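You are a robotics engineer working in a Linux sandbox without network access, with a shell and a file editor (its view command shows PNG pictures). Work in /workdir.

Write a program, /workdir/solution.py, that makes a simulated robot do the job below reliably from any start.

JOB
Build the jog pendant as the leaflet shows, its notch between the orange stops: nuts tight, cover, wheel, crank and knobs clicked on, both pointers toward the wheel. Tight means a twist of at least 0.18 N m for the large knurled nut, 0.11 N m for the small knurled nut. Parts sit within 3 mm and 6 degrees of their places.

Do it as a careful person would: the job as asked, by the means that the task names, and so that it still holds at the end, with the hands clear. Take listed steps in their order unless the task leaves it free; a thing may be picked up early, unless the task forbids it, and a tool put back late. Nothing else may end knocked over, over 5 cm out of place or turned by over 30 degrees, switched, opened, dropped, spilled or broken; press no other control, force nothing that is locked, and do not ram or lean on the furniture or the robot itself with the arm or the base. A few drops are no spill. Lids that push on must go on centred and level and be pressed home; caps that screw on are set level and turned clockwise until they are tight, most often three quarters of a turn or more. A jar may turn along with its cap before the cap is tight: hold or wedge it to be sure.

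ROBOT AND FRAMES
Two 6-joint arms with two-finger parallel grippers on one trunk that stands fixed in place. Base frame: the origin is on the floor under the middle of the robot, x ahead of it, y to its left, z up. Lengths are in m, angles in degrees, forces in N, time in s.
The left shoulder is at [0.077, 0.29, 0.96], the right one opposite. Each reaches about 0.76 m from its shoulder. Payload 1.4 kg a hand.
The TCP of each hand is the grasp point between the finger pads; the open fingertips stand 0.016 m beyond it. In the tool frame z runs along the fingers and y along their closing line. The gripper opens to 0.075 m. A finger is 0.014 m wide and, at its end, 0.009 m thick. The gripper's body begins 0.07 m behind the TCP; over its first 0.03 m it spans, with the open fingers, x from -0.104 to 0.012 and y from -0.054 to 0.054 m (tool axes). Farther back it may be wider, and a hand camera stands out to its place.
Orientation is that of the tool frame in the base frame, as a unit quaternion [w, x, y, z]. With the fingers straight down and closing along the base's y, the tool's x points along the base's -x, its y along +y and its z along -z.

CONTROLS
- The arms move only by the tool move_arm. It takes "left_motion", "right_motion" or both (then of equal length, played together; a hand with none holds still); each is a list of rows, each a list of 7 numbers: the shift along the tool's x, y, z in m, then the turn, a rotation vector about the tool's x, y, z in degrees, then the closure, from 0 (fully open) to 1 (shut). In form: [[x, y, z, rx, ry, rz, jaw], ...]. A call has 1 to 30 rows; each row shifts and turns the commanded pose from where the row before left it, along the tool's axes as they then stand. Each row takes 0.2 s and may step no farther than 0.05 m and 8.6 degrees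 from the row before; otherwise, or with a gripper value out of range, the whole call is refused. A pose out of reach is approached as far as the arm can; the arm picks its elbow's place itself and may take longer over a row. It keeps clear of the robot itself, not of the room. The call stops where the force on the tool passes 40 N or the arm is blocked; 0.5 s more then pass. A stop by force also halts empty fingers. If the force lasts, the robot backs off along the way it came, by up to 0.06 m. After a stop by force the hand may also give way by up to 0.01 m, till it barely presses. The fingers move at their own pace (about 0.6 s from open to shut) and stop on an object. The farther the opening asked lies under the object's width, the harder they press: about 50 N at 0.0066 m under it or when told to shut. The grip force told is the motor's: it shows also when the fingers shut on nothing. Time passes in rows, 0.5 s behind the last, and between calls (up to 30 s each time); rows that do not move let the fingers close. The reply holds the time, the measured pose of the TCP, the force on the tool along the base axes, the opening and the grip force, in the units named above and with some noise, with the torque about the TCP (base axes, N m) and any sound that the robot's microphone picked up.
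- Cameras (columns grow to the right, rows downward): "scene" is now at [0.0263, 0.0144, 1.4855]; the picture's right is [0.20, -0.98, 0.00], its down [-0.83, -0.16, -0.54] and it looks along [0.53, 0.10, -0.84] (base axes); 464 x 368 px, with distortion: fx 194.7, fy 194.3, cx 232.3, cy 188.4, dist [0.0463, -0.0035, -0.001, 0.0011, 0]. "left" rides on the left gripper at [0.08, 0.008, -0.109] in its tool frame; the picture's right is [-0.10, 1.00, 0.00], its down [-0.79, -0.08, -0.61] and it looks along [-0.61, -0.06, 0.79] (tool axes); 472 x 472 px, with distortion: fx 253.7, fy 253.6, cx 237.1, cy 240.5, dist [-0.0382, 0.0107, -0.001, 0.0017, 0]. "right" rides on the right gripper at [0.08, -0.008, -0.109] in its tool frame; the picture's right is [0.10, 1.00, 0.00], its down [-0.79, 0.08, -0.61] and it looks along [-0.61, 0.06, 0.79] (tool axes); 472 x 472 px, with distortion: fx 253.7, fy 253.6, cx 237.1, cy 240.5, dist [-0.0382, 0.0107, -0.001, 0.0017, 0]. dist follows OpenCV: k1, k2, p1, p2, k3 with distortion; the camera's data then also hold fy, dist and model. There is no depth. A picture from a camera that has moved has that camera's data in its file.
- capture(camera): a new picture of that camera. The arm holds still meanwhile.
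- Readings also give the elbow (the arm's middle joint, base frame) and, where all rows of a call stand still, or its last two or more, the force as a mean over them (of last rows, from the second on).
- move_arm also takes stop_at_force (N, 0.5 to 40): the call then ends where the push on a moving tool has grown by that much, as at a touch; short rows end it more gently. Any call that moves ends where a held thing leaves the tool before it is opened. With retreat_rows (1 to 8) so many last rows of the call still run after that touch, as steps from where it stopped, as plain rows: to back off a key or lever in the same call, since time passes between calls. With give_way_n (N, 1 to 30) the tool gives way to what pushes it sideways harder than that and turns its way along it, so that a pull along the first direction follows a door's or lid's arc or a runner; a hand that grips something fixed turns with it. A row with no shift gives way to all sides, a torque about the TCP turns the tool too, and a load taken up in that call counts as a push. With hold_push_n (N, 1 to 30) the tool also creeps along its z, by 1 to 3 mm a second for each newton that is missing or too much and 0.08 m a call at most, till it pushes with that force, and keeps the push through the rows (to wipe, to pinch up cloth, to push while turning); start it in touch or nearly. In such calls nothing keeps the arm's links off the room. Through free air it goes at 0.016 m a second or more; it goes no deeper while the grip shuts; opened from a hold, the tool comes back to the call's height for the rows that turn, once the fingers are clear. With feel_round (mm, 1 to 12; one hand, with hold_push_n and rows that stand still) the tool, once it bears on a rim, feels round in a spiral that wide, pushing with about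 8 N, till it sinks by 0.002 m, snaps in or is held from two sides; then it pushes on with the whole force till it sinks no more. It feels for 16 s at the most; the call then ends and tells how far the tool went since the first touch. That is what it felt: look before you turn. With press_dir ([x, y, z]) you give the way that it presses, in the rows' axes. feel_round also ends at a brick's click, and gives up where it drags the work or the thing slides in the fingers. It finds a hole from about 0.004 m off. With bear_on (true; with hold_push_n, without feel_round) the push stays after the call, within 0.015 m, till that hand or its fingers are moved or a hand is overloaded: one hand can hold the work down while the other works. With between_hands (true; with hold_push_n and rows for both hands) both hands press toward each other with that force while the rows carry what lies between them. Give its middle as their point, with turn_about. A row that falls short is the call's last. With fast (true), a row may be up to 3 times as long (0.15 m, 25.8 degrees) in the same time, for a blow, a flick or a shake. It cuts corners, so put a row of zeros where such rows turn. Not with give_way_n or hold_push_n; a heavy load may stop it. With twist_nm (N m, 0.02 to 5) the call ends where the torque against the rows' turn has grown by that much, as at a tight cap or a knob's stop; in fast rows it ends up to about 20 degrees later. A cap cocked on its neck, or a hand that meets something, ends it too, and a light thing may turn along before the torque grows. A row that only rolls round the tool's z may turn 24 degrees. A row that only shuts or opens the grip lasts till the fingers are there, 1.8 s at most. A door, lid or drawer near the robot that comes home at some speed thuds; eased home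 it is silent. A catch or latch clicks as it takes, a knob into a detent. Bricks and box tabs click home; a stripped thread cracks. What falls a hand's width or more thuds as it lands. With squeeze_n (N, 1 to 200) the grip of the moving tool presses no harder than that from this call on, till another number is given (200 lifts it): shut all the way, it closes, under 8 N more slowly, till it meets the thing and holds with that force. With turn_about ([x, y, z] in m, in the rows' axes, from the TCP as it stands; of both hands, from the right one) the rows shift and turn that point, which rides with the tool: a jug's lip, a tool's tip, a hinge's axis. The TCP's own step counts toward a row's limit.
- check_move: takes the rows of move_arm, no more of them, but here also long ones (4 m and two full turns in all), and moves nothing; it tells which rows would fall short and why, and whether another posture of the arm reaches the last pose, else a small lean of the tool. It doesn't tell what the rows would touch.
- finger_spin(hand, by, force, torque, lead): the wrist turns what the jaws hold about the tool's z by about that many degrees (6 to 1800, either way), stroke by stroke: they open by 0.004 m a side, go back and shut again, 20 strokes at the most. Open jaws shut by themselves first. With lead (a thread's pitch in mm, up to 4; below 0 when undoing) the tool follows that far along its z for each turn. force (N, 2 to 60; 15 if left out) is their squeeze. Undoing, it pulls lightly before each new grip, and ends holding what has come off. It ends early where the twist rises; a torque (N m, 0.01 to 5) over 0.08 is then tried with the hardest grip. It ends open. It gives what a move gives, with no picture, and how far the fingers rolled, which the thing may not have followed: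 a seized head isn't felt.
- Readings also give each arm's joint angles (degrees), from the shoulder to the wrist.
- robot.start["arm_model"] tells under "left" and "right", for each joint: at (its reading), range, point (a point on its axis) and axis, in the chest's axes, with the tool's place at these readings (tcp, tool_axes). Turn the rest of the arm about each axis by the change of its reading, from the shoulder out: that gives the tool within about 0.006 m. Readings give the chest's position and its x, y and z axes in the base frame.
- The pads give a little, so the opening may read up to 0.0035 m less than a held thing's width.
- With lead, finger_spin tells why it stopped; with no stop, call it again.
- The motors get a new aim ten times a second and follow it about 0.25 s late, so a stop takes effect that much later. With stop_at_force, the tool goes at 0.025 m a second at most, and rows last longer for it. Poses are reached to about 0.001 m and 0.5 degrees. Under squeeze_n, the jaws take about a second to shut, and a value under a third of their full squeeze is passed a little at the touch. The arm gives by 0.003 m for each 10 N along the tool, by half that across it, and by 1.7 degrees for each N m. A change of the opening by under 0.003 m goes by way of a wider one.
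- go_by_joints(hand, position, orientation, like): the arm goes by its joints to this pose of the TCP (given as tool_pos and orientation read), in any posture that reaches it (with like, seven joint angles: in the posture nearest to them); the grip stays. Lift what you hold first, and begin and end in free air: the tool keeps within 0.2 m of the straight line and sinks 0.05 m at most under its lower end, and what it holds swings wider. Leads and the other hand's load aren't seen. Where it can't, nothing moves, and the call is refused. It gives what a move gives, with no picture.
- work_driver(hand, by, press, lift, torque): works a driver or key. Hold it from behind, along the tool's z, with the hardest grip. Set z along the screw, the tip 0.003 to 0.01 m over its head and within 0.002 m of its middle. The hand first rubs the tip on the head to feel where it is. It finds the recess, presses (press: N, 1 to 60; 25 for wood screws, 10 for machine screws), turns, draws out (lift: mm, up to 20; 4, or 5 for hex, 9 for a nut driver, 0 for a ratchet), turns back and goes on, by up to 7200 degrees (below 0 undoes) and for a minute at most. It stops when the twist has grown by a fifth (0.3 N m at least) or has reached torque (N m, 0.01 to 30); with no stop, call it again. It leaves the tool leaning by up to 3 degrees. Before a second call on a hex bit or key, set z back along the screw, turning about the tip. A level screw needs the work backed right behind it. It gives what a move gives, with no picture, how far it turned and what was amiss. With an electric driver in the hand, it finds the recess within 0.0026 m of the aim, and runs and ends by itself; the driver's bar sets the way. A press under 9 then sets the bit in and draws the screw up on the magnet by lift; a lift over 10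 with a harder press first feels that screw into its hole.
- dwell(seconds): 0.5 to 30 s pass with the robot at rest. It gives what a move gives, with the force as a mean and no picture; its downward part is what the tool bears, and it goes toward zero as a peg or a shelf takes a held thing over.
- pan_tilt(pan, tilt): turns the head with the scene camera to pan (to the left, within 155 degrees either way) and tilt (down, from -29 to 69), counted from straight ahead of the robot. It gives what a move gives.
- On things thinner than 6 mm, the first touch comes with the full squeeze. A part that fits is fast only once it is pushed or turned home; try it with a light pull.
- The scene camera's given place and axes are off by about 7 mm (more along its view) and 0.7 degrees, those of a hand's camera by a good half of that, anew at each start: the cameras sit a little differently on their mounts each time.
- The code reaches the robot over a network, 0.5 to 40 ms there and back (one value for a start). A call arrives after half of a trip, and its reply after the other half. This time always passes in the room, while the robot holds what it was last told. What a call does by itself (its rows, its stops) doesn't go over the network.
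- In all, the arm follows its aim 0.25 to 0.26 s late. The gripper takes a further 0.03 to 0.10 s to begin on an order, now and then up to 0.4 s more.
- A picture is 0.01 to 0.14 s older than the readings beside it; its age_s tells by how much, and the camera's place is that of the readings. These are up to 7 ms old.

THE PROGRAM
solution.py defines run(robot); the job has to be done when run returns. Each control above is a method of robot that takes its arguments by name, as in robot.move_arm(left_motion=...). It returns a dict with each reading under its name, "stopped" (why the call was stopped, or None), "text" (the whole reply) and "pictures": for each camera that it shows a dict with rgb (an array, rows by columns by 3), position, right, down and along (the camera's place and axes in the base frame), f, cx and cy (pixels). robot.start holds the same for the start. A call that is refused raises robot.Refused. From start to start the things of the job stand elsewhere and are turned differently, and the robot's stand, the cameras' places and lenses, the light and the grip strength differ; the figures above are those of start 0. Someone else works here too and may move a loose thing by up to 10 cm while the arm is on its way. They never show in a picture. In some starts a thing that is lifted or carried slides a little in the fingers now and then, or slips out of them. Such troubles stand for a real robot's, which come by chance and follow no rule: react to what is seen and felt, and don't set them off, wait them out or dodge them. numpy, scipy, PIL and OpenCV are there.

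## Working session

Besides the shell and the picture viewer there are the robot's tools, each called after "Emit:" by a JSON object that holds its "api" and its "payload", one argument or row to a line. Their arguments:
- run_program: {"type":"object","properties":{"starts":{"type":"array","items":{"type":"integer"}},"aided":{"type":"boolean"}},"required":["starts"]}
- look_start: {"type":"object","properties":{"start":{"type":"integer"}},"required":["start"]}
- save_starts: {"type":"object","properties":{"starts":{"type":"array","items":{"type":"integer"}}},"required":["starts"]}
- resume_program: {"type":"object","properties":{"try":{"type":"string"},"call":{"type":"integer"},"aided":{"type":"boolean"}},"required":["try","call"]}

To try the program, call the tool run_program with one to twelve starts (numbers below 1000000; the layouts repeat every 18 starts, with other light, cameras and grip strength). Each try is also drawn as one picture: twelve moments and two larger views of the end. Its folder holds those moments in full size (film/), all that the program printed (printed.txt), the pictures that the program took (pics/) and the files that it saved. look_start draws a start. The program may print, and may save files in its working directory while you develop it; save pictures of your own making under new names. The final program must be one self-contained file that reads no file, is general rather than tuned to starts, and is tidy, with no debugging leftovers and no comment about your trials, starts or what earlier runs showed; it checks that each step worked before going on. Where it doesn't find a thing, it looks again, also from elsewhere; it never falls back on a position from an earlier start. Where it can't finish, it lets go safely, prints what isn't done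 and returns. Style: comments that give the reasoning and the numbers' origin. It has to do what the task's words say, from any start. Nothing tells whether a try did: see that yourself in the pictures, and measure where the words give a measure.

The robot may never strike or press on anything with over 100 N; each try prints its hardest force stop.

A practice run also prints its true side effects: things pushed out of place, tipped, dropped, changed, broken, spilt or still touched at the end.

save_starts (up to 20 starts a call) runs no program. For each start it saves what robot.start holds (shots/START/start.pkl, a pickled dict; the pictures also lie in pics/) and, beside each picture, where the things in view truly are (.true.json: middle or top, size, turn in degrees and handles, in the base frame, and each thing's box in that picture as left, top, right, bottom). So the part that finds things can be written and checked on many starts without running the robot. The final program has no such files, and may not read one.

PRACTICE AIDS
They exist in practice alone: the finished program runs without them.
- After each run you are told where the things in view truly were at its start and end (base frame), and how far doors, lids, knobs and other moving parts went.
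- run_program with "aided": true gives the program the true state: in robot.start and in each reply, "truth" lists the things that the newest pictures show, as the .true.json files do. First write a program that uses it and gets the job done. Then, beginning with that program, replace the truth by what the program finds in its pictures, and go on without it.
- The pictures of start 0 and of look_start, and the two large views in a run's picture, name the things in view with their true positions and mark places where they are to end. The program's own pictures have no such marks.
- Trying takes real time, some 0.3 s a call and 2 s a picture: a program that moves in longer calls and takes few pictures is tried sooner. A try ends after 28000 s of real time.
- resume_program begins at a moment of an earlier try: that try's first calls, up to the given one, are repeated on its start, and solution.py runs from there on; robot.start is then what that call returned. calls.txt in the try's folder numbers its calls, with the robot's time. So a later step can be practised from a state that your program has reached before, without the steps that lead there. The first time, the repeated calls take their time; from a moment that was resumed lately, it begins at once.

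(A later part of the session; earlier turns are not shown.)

```bash
cd /workdir; ls; wc -l src/*.py
```

```text
__pycache__
_state.py
build.sh
cmp.py
colours.pkl
cradle_fit.pkl
cradles.pkl
dev.py
e1.py
e2.py
e3.py
e4.py
e5.py
e6.py
e7.py
ev
lay.py
layouts.py
leaf.py
lg
lib0.py
m_board.py
m_board2.py
m_cradle.py
m_cradle2.py
m_cradle3.py
m_cradle4.py
m_finger.py
m_right.py
m_shell.py
m_shell2.py
m_small.py
meas.py
mounts.pkl
mounts2.pkl
parts_data.py
pics
q1.py
q10.py
q11.py
q12.py
q2.py
q3.py
q4.py
q5.py
q6.py
q7.py
q8.py
q9.py
q9a.txt
q9b.txt
rd.py
rec.py
resume.py
runs
sheet.py
shots
show.py
solution.py
src
src_027
src_028
start0
sub.py
t.py
t_arm.py
t_arm2.py
t_bias.py
t_collect.py
t_dims.py
t_dither.py
t_exp.py
t_find.py
t_job.py
t_lag.py
t_mat.py
t_model.py
t_nut.py
t_ortho.py
t_plan.py
t_probe.py
t_size.py
t_survey.py
t_tb.py
t_tune.py
t_wall.py
v
vis0.py
z.py
    99 src/a_geom.py
   131 src/b_shape.py
   242 src/c_parts.py
   231 src/d_view.py
   336 src/df_find.py
   342 src/e_arm.py
   246 src/f_bench.py
   116 src/g_plan.py
   625 src/h_job.py
    71 src/z_dev.py
  2439 total
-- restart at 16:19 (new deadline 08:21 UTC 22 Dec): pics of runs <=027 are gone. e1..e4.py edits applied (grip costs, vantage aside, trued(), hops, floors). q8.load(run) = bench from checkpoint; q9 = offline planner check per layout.
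```

```bash
cd /workdir; cat src/h_job.py
```

```text
# ---------------------------------------------------------------------------
# The job.
# ---------------------------------------------------------------------------

class Seat:
    """Where a part belongs: on which earlier part, at which place of that, and how it gets there.

    entries: heights above the seat at which it starts to go over or into something, the last the tight one.
    stiffness: the lean of the hand that counts as a slight drawback.
    clicks: whether it has to be pressed home.
    twist: for a nut, the torque (N m) that makes it tight.
    patience: the cost of going there directly above which the part is rather laid down on the way.
    """

    def __init__(self, name, kind, parent, at, entries, stiffness=15, clicks=False, twist=None, patience=4):
        self.name, self.kind, self.parent, self.at = name, kind, parent, vec(*at)
        self.entries, self.stiffness, self.clicks, self.twist, self.patience = entries, stiffness, clicks, twist, patience


SEATS = [
    Seat("shell", SHELL, "cradle", (0, 0, 14.3), [8.6]),
    Seat("board", BOARD, "shell", (BOARD_X + 0.3, 0, 7.3), [10.2]),
    Seat("near switch", SWITCH, "board", (SWITCH_XS[0] - BOARD_X, 0, BOARD_TOP), [4.5]),
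    Seat("far switch", SWITCH, "board", (SWITCH_XS[1] - BOARD_X, 0, BOARD_TOP), [4.5]),
    Seat("encoder", ENCODER, "board", (ENCODER_X - BOARD_X, 0, BOARD_TOP), [4.5]),
    Seat("gland", GLAND, "shell", (-84.8, 0, 4.8), [13], 40),
    Seat("cover", COVER, "shell", (0, 0, 18.1), [36, 17], 8, clicks=True),
    Seat("ring", RING, "encoder", (0, 0, 22.1), [24.3, 14.3]),
    Seat("near nut", SMALL_NUT, "near switch", (0, 0, 25.3), [14.5], twist=0.11),
    Seat("far nut", SMALL_NUT, "far switch", (0, 0, 25.3), [14.5], twist=0.11),
    Seat("large nut", LARGE_NUT, "encoder", (0, 0, 31.1), [14.8], twist=0.18),
    Seat("wheel", WHEEL, "encoder", (0, 0, 37), [9], 10, clicks=True),
    Seat("near knob", KNOB, "near switch", (0, 0, 31.2), [8.8], 8, clicks=True),
    Seat("far knob", KNOB, "far switch", (0, 0, 31.2), [8.8], 8, clicks=True),
    Seat("crank", CRANK, "wheel", (0, -15, 5.7), [8], 25, clicks=True, patience=20),    # it is hard to stand it up
]
FLOORS = (0, 13, 24, 45)        # what a stray part may lie on: the mat, the cover or cradle, the board, the pendant
# What is least sure is how far a held part is from the camera, so later tries aim this much farther or nearer.
AIMS = (0, 0, 0, 1, -1, 0, 2, -2, 0.6, -0.6, 0, 3, -3, 1.5, -1.5, 0, 0.6, -0.6, 1, -1)


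class Job(Bench):
    def __init__(self, robot):
        super().__init__(robot)
        self.seated = {"cradle": self.cradle}
        self.turned = {}        # for each nut, how far the hand has turned it
        self.tight = set()
        self.last_seen = {}     # for each kind, where one was lost sight of
        self.mishaps = 0        # in the present step

    def place_of(self, seat):
        parent = self.seated[seat.parent]
        yaw = yaw_of(self.seated.get("shell", parent).T if parent.kind is not BOARD else parent.T)
        return pose(parent.T[:3, 3] + rot(Z * (yaw_of(parent.T) if parent.kind.turn == 360 else 0)) @ seat.at, yaw=yaw)

    # --- Finding a thing

    def refit(self, views, thing, prior, reach=3.0, mean=None):
        """Correct the thing's pose from the views, and return the fit."""
        fit = locate(views, thing.kind.shape, [thing.T], prior, reach, self.bodies(thing), mean=mean)
        dbg("refit", thing.kind.name, fit.support, fit.T[:3, 3], fit=fit, view=views[0], quiet=True)
        if fit.plausible:
            thing.T = fit.T
        return fit

    def nearer_arm(self, point):
        return min(self.arms, key=lambda arm: np.linalg.norm(point - arm.shoulder))

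    def inspect(self, thing, arm):
        """Look at the thing closely from two sides; tells whether it is still there."""
        views = self.look_at(arm, thing.middle, 205 + thing.kind.radius / 2, (-35, 35))
        if views:
            seen = examine(views[::-1], thing.kind, thing.T, self.bodies(thing), 9)
            dbg("inspect", thing.kind.name, seen.quality, gap(seen.T, thing.T), "tilt", tilt_of(seen.T), seen.middle, view=views[-1])
            if seen.quality > 0.29:
                thing.T, thing.quality = trued(views, seen, self.bodies(thing)), seen.quality
                return True
        self.things.remove(thing)
        return False

    def search(self, kind, near):
        """Look again for a thing: round where it last was, then over the whole mat from changing places."""
        if near is not None:
            views = []
            for dx, dy in ((0, 0), (70, 60), (70, -60), (-70, 60), (-70, -60)):
                target = near * (1, 1, 0) + (dx, dy, 0)
                views += self.look_at(self.nearer_arm(target), target, 250, [dy / 3])
                if len(views) in (1, 3, 5):
                    self.take_stock(views, near[:2] - 170, near[:2] + 170, (0,) if len(views) < 5 else FLOORS)
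                    if kind not in self.missing():
                        return
        for shift, turn in (((0, 0), 25), ((40, 45), -25), ((-30, -40), 0)):
            if self.loose(kind):
                return
            self.survey(shift, turn, (0,) if turn > 0 else FLOORS)

    def fetch(self, kind):
        """A loose thing of the kind, freshly seen."""
        for _ in range(4):
            if not self.loose(kind) or kind in self.last_seen:
                self.search(kind, self.last_seen.pop(kind, None))
            if not self.loose(kind):
                break
            thing = min(self.loose(kind), key=lambda thing: np.linalg.norm(thing.middle))
            if self.inspect(thing, self.nearer_arm(thing.middle + Y * -40)):
                return thing
            self.search(kind, thing.middle)
            for found in self.loose(kind):
                if np.linalg.norm(found.middle - thing.middle) < 8:
                    return found
        raise Trouble(f"the {kind.name} was not found")

    # --- Taking and leaving

    def descend(self, arm, measure, height, last, about=None):
        """Come down from a height over a goal to the last height, steering by pictures.

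        measure() takes a picture and tells the nudge that leads to the goal. Friction leaves the arm a little off
        its command at each stop, so each picture is heeded less than the one before; and while the hand is
        not in line at the last height, it bobs, which frees the joints.
        """
        for k in range(9):
            miss = measure() + np.r_[Z * height, 0, 0, 0]
            aside, askew = np.linalg.norm(miss[:2]), np.linalg.norm(miss[3:])
            dbg("  descend", height, miss)
            if aside > 25 or askew > 25:
                raise Trouble("a part is not where it was thought to be")
            if height <= last and k > 0 and (aside < 0.7 + 0.12 * k and askew < 1 + 0.2 * k or k == 8):
                return miss
            miss *= max(0.4, 1 / (1 + 0.7 * k))
            lower = max(last, height - 5) if height > last + 8 else last
            if height > last:
                arm.creep(miss + np.r_[Z * (lower - height), 0, 0, 0], about=about)
            else:
                arm.creep(miss + np.r_[Z * 5, 0, 0, 0], -Z * 5, about=about)
            height = lower

    def ease_off(self, arm):
        """Take the load off the hand, which would else spring when it lets go."""
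        arm.creep(gap(shifted(arm.tool(), -Z * 2), arm.aimed()))

    def touch_down(self, arm):
        """Lower the hand till it no longer follows and bears down with more than the joints' friction accounts for."""
        for _ in range(6):
            before = arm.tool()[2, 3]
            arm.creep(-Z * 4)
            if before - arm.tool()[2, 3] < 1.6 and arm.push() > 3:
                return

    def pick(self, thing, errand):
        arm, kind = errand.arm, thing.kind
        flat = tilt_of(thing.T) < 3 and thing.T[2, 3] < 3.5
        arm.jaws(errand.opening, squeeze_n=200)

        def measure(touching=False):
            # A picture tells a thing's distance to only 2 mm; the height of the mat, where known, tells it better.
            view = self.look(arm)
            floor, doubt = (lowest_tip(arm.tool()), 0.7) if touching else (0, 1.2 if view.anchored else 3)
            mean = pose(np.r_[thing.T[:2, 3], floor], yaw=yaw_of(thing.T)) if flat else None
            prior = spread(4, 4, doubt, 0.6, 0.6, 4) if flat else spread(4, 4, 2, 2, 2, 3)
            if not self.refit([view], thing, prior, 6, mean).plausible and \
                    self.refit([view], thing, spread(8, 8, 8, 2, 2, 4), 16).quality < 0.3:
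                raise Trouble(f"the {kind.name} is no longer where it was")
            return gap(thing.T @ errand.grasp, arm.tool())

        tips = lowest_tip(thing.T @ errand.grasp, errand.opening) - (thing.T[2, 3] if flat else 0)
        hover, thin = min(thing.corners[:, 2].max() - tips, 16) + 4, flat and tips < 1
        self.travel(arm, shifted(thing.T @ errand.grasp, Z * (hover + 8)))
        miss = self.descend(arm, measure, hover + 8, hover)
        if thin:
            arm.creep(-Z * (hover + 1 - miss[2]))
            self.touch_down(arm)
        else:
            arm.creep(-Z * (hover - 3 - miss[2]))
            for _ in range(3):
                miss = measure()
                if abs(miss[2]) < 1.2:
                    break
                arm.creep(miss * (0.4, 0.4, 1, 0, 0, 0))
        miss = measure(thin)
        dbg("down", miss, "tips", lowest_tip(arm.tool()), arm.push())
        if np.linalg.norm(miss[:2]) > 4.5:
            raise Trouble(f"the fingers are not round the {kind.name}")

        arm.jaws(0)
        dbg("grip", arm.opening(), errand.width)
        # The pads give by up to 3.5 mm; a thing that is taken askew may turn till it lies flat against them.
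        if not -max(4.5, errand.rough * errand.width / 2) < arm.opening() - errand.width < 1.4:
            arm.jaws(errand.opening)
            raise Trouble(f"the fingers did not get the {kind.name} properly")
        hold = inv(arm.tool()) @ thing.T
        arm.held, arm.hold = thing, shifted(hold, -Y * apply(hold, apply(errand.grasp, Z * TIP))[1])
        arm.width = min(errand.width, arm.opening() + 3.5)
        self.check_hold(arm, self.look(arm), fresh=True)
        arm.creep(Z * (10 + 9 * thin))
        self.check_hold(arm, self.look(arm), fresh=True)

    def check_hold(self, arm, view, fresh=False):
        """See how the thing sits in the fingers now; it may slide in the pads' plane."""
        thing, tool = arm.held, view.cam @ inv(arm.mount)
        if not arm.grips():
            raise Trouble(f"the {thing.kind.name} has slipped out of the fingers")
        prior = spread(*((1.5, 0.4, 0.7, 1.5, 1.5, 3) if fresh else (1.5, 0.3, 1.5, 0.7, 4, 0.7)), axes=tool)
        bodies, members = self.bodies(thing), [(thing.kind.shape, pose())]
        if thing.kind.radius < 40:      # a small thing's size tells its distance worse than the pick did
            sight = unit(thing.middle - view.eye)
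            prior[:3, :3] += 100 * np.outer(sight, sight)
        fit = locate([view], thing.kind.shape, [thing.T], prior, 4, bodies)
        # The first sight is against the plain mat. Later ones are against clutter, and must be clearly better.
        stay = 0.0 if fresh or thing.kind.radius > 40 else fit_edges([view], members, thing.T, 1e4 * prior, bodies, 3).support
        dbg("hold", fit.support, stay, gap(inv(tool) @ fit.T, arm.hold), "open", arm.opening(), view=view)
        if fit.support > max(0.36, stay + 0.08):
            thing.T = fit.T
        thing.T = trued([view], thing, bodies)
        arm.hold = inv(tool) @ thing.T

    def release(self, arm, gap=2.5):
        thing = arm.held
        self.ease_off(arm)
        thing.T = arm.tool() @ arm.hold
        arm.jaws(arm.opening() + 2 * gap + 2)
        arm.held = None
        return thing

    def put_down(self, errand):
        arm = errand.arm
        self.travel(arm, shifted(errand.goal, Z * 10) @ inv(arm.hold))
        self.check_hold(arm, self.look(arm))
        arm.creep(-Z * 17)
        thing = self.release(arm, 4)
        thing.T = on_mat(thing.kind, thing.T)
        arm.creep(Z * 15)

    # --- Fitting

    def follow_assembly(self, view):
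        """The parts have play in the cradle; see where they are now."""
        parts = [thing for thing in self.things if thing.fixed and thing is not self.cradle]
        if parts and view.anchored:
            fit = fit_edges([view], [thing.body for thing in parts], pose(), spread(0.2, 0.2, 0.01, 0.01, 0.01, 0.1),
                            self.bodies(*parts), 3)
            for thing in parts:
                thing.T = fit.T @ thing.T

    def offset(self, arm, seat, turn):
        """Take a picture, and tell the nudge that would bring the held part to its seat."""
        view = self.look(arm)
        self.check_hold(arm, view)
        self.follow_assembly(view)
        dbg("offset", view.anchored, self.place_of(seat)[:3, 3], quiet=True)
        return gap(self.place_of(seat) @ pose(yaw=turn), arm.held.T)

    def sight_of(self, arm):
        """The direction in which the camera sees the held part."""
        return unit(arm.held.middle - apply(arm.tool(), arm.mount[:3, 3]))

    def is_home(self, arm, seat, miss):
        """Whether the held part is in its seat. Of a small one a picture tells the direction well, the distance badly."""
        if arm.held.kind.radius > 40:
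            return miss[2] > -1.5 and np.linalg.norm(miss[:2]) < 2
        sight = self.sight_of(arm)
        along = miss[:3] @ sight
        return along < max(3.2, 0.4 * seat.entries[-1]) and np.linalg.norm(miss[:3] - along * sight) < 1.9

    def shove(self, arm, seat, measure, toward, clicks):
        """Coax a part that stands on something into its seat, and press it till it clicks; returns the miss that is left."""
        # On a chamfer, a harder push that leans toward the seat slides it in. A part that is nearer to the
        # camera than it seems would look just the same, so the push leans that way as well.
        pressed = np.r_[6 * unit(toward[:2] + 0.6 * unit(self.sight_of(arm)[:2])), -14]
        arm.creep(pressed)
        while seat.clicks and self.link.clicks <= clicks and arm.push() < 17 and pressed[2] > -40 \
                and measure()[2] > 2.5 - seat.entries[-1]:
            step = np.r_[-0.5 * pressed[:2], -10]
            arm.creep(step)
            pressed = pressed + step
            dbg("pressed", seat.name, arm.push())
        arm.creep(-pressed, pace=5)
        miss = measure()
        dbg("shoved", seat.name, miss, arm.push())
        return miss

    def insert(self, seat, errand):
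        """Take the held part to its seat and put it in, lifting it and aiming anew as long as it lands on the rim.

        The heights are those commanded. The arm is soft: it bears down with 0.5 N for each mm that it is held up.
        """
        arm, turn = errand.arm, yaw_of(inv(self.place_of(seat)) @ errand.goal)
< truncated lines 290-339 >
...lity
        thing.T = trued(views, thing, self.bodies(thing))
        dbg("seated", thing.kind.name, quality, gap(thing.T, place), thing.T[:3, 3], [v.anchored for v in views], view=views[-1])
        return gap(thing.T, place), quality

    def confirm(self, seat, arm, turn):
        """Let go, and see from two sides whether the part sits in its place."""
        thing = self.release(arm)
        arm.creep(Z * 15)
        views = self.two_views(arm, thing.middle)
        place = self.place_of(seat) @ pose(yaw=turn)
        miss, quality = self.measure_seated(views, thing, place)
        level = np.linalg.norm(miss[3:5]) < (12 if seat.twist else 5) and abs(miss[5]) < 5
        if not seat.clicks and not (quality > 0.25 and level and np.linalg.norm(miss[:2]) < 2 and miss[2] < 2.8):
            raise Trouble(f"the {seat.name} does not sit in its place")
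        thing.T = pose(place[:3, 3] + 0.7 * miss[:3] * (1, 1, 0), yaw=yaw_of(thing.T))
        thing.fixed, self.seated[seat.name] = True, thing

    def neighbours(self, thing):
        """The loose parts that lie on the thing, and those that lie within a finger's room of it."""
        riders, beside = [], []
        for other in self.things:
            if other is not thing and other.kind.grips and not other.fixed:
                skin = apply(other.T, other.kind.skin)
                gaps = [thing.kind.shape.distance(apply(inv(thing.T), skin - Z * drop)).min() for drop in (0, 3, 6, 10)]
                if min(gaps) < 0 and other.middle[2] > max(thing.middle[2], other.kind.middle[2]) + 1.5:
                    riders.append(other)
                elif gaps[0] < 25:
                    beside.append(other)
        return riders, beside

    def shift(self, thing, errand):
        dbg("relay", thing.kind.name, errand.arm.side, errand.cost, errand.goal[:3, 3], yaw_of(errand.goal))
        self.pick(thing, errand)
        self.put_down(errand)

    def clear_away(self, things):
        """Take one of the things to a free place; tells whether that changed anything."""
        for thing in things:
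            if not self.inspect(thing, self.nearer_arm(thing.middle)):
                return True
            planner = Planner(self, thing)
            errand = planner.aside(self.arms[0]) or planner.aside(self.arms[1])
            if errand:
                self.shift(thing, errand)
                return True
        return False

    def mount(self, seat):
        """Fit one part. Where no grasp suits both ends of its way, it is first laid down somewhere handier."""
        for relays in range(6):
            thing = self.fetch(seat.kind)
            riders, beside = self.neighbours(thing)
            if self.clear_away(riders):
                continue
            if riders and self.mishaps < 3:     # in the end it is lifted all the same, and what lies on it slides off
                raise Trouble(f"the {riders[0].kind.name} lies on the {seat.kind.name}")
            planner, place = Planner(self, thing), self.place_of(seat)
            goals = [(0, place @ pose(yaw=yaw)) for yaw in range(0, 360, seat.kind.turn or 15)]
            errand = planner.best(goals, seat.entries[0] + 12, seat.stiffness)
            dbg("direct", errand and errand.cost)
            if errand is None or errand.cost > seat.patience + 6 * relays:
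                detour = planner.aside(self.nearer_arm(place[:3, 3]))
                if detour and (errand is None or detour.cost + 2 < errand.cost):
                    self.shift(thing, detour)
                    continue
            if errand:
                dbg("errand", seat.name, errand.arm.side, errand.cost, "yaw", yaw_of(thing.T @ errand.grasp @ pose(yaw=180)), "lean", 180 - tilt_of(errand.grasp), "open", errand.opening)
                self.pick(thing, errand)
                self.confirm(seat, errand.arm, self.insert(seat, errand))
                return
            if not self.clear_away(beside):
                break
        raise Trouble(f"no arm can take the {seat.kind.name} to its place")

    # --- The nuts

    THREAD = 3.0        # a nut slides down to this far above its end, and the pitch is 1 mm
    STROKE = 40.0       # each way; farther round, a finger would meet the neighbouring nut

    @staticmethod
    def nut_grip(foot, yaw):
        """The grip on a nut that comes down on the point foot; the lower corner of the fingertips stays just above that.

        Leaning by 15 degrees puts the wrist over the nut, so that the arm's large joints hardly move in a stroke,
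        and lifts the backs of the fingers over the neighbouring shaft.
        """
        return hand_pose(foot + Z * 5.5, yaw, 15) @ pose(Z * (3 - TIP))

    def wrench(self, foot):
        """The arm, and the middle yaw of its strokes, that best turn a nut there."""
        options = []
        for arm, middle in itertools.product(self.arms, (0, -8, 8)):
            joints = [arm.solve(self.nut_grip(foot, middle + self.STROKE * k / 2)) for k in range(-2, 3)]
            if all(q is not None for q in joints):
                options.append((abs(middle) / 8 + max(0, 55 - min(q[2] for q in joints)) / 5, arm.side, arm, middle))
        if not options:
            raise Trouble("no arm can turn the nut")
        return min(options, key=lambda option: option[:2])[2:]

    def stroke(self, arm, nut, foot, yaws, squeeze, twist):
        """Grip the nut, turn it through the yaws and let go; returns the last yaw, and whether the twist ended it."""
        width = 2 * nut.kind.radius
        arm.jaws(0, squeeze_n=squeeze)
        if abs(arm.opening() - width) > 3:
            raise Trouble(f"the fingers did not get the {nut.kind.name}")
        stopped = arm.trace([self.nut_grip(foot, yaw) for yaw in yaws[1:]], twist_nm=twist)
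        yaw = yaw_of(arm.aimed() @ pose(yaw=180))
        dbg("stroke", squeeze, yaws[0] - yaw, "twist", arm.twist(), vec(*arm.read("contact_force")), arm.opening(), stopped and stopped[:60], tr(self, "nut"))
        arm.jaws(width + 8, squeeze_n=200)
        return yaw, "torque" in str(stopped)

    def tighten(self, seat):
        """Run the nut down its thread by strokes of the wrist, and pull it tight."""
        nut, foot = self.seated[seat.name], self.place_of(seat)[:3, 3] - Z * self.THREAD
        (arm, middle), trim, stops = self.wrench(foot), np.zeros(3), 0
        yaw = middle + self.STROKE

        def measure():
            self.look(arm)
            return gap(self.nut_grip(foot, yaw), arm.tool())

        arm.jaws(2 * nut.kind.radius + 8, squeeze_n=200)
        self.travel(arm, shifted(self.nut_grip(foot, yaw), Z * 25))
        self.descend(arm, measure, 25, 15)
        arm.creep(-Z * 15)
        for _ in range(32):
            turned = self.turned.get(seat.name, 0)
            nut.T = shifted(self.place_of(seat), -Z * min(self.THREAD, turned / 400))
            # The last part is turned slowly, since the arm runs on for 0.3 s after a stop, and too much twist
            # would wrench the cover off. The pads then need 1 N of squeeze for each 0.011 N m, and some to spare.
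            last = turned > 1000 or stops
            yaws = middle + (np.linspace(30, -30, 31) if last else np.linspace(self.STROKE, -self.STROKE, 11))
            if abs(yaw - yaws[0]) > 1:
                arm.trace([self.nut_grip(foot + trim, yaw + share * (yaws[0] - yaw))
                           for share in (0.1, 0.3, 0.55, 0.78, 0.93, 1)], fast=True)
            yaw = yaws[0]
            for _ in range(3):
                miss = measure()[:3]
                dbg("  nut miss", miss, trim, arm.push())
                trim = np.clip(trim + 0.3 * miss, -4, 4)
                if np.linalg.norm(miss) < (3 if last else 4.5):
                    break
                arm.follow([self.nut_grip(foot + trim + share * miss, yaw) for share in (0.7, 0)], 2.5)
            yaw, stopped = self.stroke(arm, nut, foot + trim, yaws, 90 * seat.twist + 15 if last else 15, seat.twist + 0.04)
            self.turned[seat.name] = turned + yaws[0] - yaw
            # It is tight when a fresh grip meets the twist at once. Before its three turns that is doubted longer.
            stops = stops + 1 if stopped and yaws[0] - yaw < 25 else int(stopped)
            if stops >= (2 if turned > 1050 else 4):
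                break
        else:
            raise Trouble(f"the {seat.name} does not get tight")
        arm.creep(Z * 22)
        down = shifted(self.place_of(seat), -Z * self.THREAD)
        miss, quality = self.measure_seated(self.two_views(arm, foot), nut, down)
        nut.T = down
        if quality > 0.25 and miss[2] > 2:
            raise Trouble(f"the {seat.name} is not down")
        self.tight.add(seat.name)

    # --- Checking and mending

    def amiss(self, seats):
        """Look the pendant over from three sides; returns those of the seats whose parts do not show in their places."""
        middle = self.seated["cover"].middle
        views, faulty = self.look_at(self.nearer_arm(middle), middle + (0, 0, 15), 215, (-45, 0, 45)), []
        for seat in seats:
            thing, place = self.seated[seat.name], shifted(self.place_of(seat), -Z * self.THREAD * (seat.name in self.tight))
            miss, quality = self.measure_seated(views, thing, place) if views else (None, 0)
            if quality < 0.2 or np.linalg.norm(miss[:2]) > 3 or abs(miss[2]) > 4 or abs(miss[5]) > 6:
                faulty.append(seat)
        return faulty

    def visit(self, thing, grasps, width, opening):
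        """Bring a hand to the easiest of these poses in the frame of a part of the pendant; returns the arm."""
        planner = Planner(self, thing)
        efforts = [(planner.effort(arm, thing.T @ grasp, width, (2,), 40), arm, thing.T @ grasp)
                   for grasp in grasps for arm in self.arms]
        efforts = [(effort[0], arm, tool) for effort, arm, tool in efforts if effort]
        if not efforts:
            raise Trouble(f"no arm can get at the {thing.kind.name}")
        arm, tool = min(efforts, key=lambda effort: effort[0])[1:]
        arm.jaws(opening, squeeze_n=200)
        self.travel(arm, shifted(tool, Z * 30))
        self.descend(arm, lambda: self.look(arm) and gap(tool, arm.tool()), 30, 22)
        arm.creep(-Z * 22)
        return arm

    def sprung(self):
        """Whether fewer parts are clicked on than have been."""
        return self.link.clicks < sum(seat.clicks for seat in SEATS if seat.name in self.seated)

    def mend(self):
        """A part has sprung off. Fit it anew if it has left its place; else press all clicked parts on again."""
        tops = [seat for seat in SEATS if seat.clicks and seat.name in self.seated and seat.kind is not COVER]
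        for seat in self.amiss(tops) if tops else []:
            self.seated.pop(seat.name).fixed = False
        cover = self.seated["cover"]
        for x in (-30, 30) if not tops else ():      # gripping cover and shell at once squares them
            arm = self.visit(cover, [hand_pose((x, 0, -6), 0, lean) @ pose(-Z * TIP) for lean in (0, 15, 30)], 58, 70)
            arm.jaws(0, squeeze_n=20)
            arm.jaws(70, squeeze_n=200)
        targets = [(self.seated[seat.name], [0], [0]) for seat in tops if seat.name in self.seated]
        for thing, xs, ys in targets + [(cover, xs, (-22, 0, 22)) for xs in ((10, -27), (-27, -64))]:
            if self.sprung():
                arm = self.visit(thing, [hand_pose(spot, yaw, lean) @ pose(-Z * TIP) for lean in (0, 15)
                                         for spot in grid(xs, ys, [thing.kind.height + 1]) for yaw in range(-90, 91, 45)], 0, 0)
                arm.creep(-Z * 25)
                arm.creep(Z * 35)
        if self.sprung():
            raise Trouble("a part has sprung off and does not click on again")

    # --- The whole

    def let_go(self):
        """After a mishap: set down what a hand still holds, and note what it has lost."""
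        for arm in self.arms:
            thing = arm.held
            if thing and arm.grips():
                self.ease_off(arm)
                arm.creep(Z * 25)
                planner = Planner(self, thing)
                errand = planner.onward(arm, planner.free_places(self.arms[0])) or planner.onward(arm, planner.free_places(arm))
                if errand:
                    self.put_down(errand)
                    continue
            if thing:
                thing.T, arm.held = arm.tool() @ arm.hold, None
                self.things.remove(thing)
                self.last_seen[thing.kind] = thing.middle
            arm.jaws(max(arm.span, min(arm.opening() + 8, FULL_OPENING)), squeeze_n=200)

    def attempt(self, step, *arguments):
        """Do the step, starting it afresh after each mishap."""
        for self.mishaps in range(8):
            try:
                if self.mishaps:
                    self.let_go()
                return step(*arguments)
            except Trouble as trouble:
                dbg("TROUBLE", trouble)
                last_trouble = trouble
                if self.last_goal:
                    self.shunned.append((*self.last_goal, 20 if isinstance(trouble, Bump) else 2))
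        raise last_trouble

    def undone(self):
        return [seat for seat in SEATS if seat.name not in (self.tight if seat.twist else self.seated)]

    def build(self):
        """Go through the leaflet's steps; returns the seats whose parts look wrong in the end."""
        if self.room is None:
            self.attempt(self.find_cradle)
            self.attempt(self.survey)
        for _ in range(2 * len(SEATS) + 6):
            for seat in self.undone()[:1]:
                self.attempt(self.tighten if seat.name in self.seated else self.mount, seat)
                checkpoint(self, seat.name + (" tight" if seat.name in self.tight else " on"))
                dbg("DONE", seat.name, self.link.clicks, tr(self, "nut", "cover", "knob", "wheel", "crank"))
                if self.sprung():
                    self.attempt(self.mend)
        return self.attempt(self.amiss, [seat for seat in SEATS[5:] if seat.name in self.seated])     # those that show

    def leave(self):
        """Set down what is held and take the hands away, as far as that can be done."""
        with contextlib.suppress(Trouble):
            self.attempt(self.let_go)
        for arm in self.arms:
            with contextlib.suppress(Trouble):
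                self.attempt(self.park, arm)


def run(robot):
    job, faulty = Job(robot), []
    BENCH[:] = [job]  # dbg
    try:
        faulty = job.build()
    except Trouble as trouble:
        print(f"Stopped, because {trouble}.")
    finally:
        job.leave()
    if job.undone():
        print("Not done: " + ", ".join(seat.name for seat in job.undone()) + ".")
    if faulty:
        print("Fitted, but not seen in the right place: " + ", ".join(seat.name for seat in faulty) + ".")
    if not job.undone() and not faulty:
        print("The pendant is built.")
```

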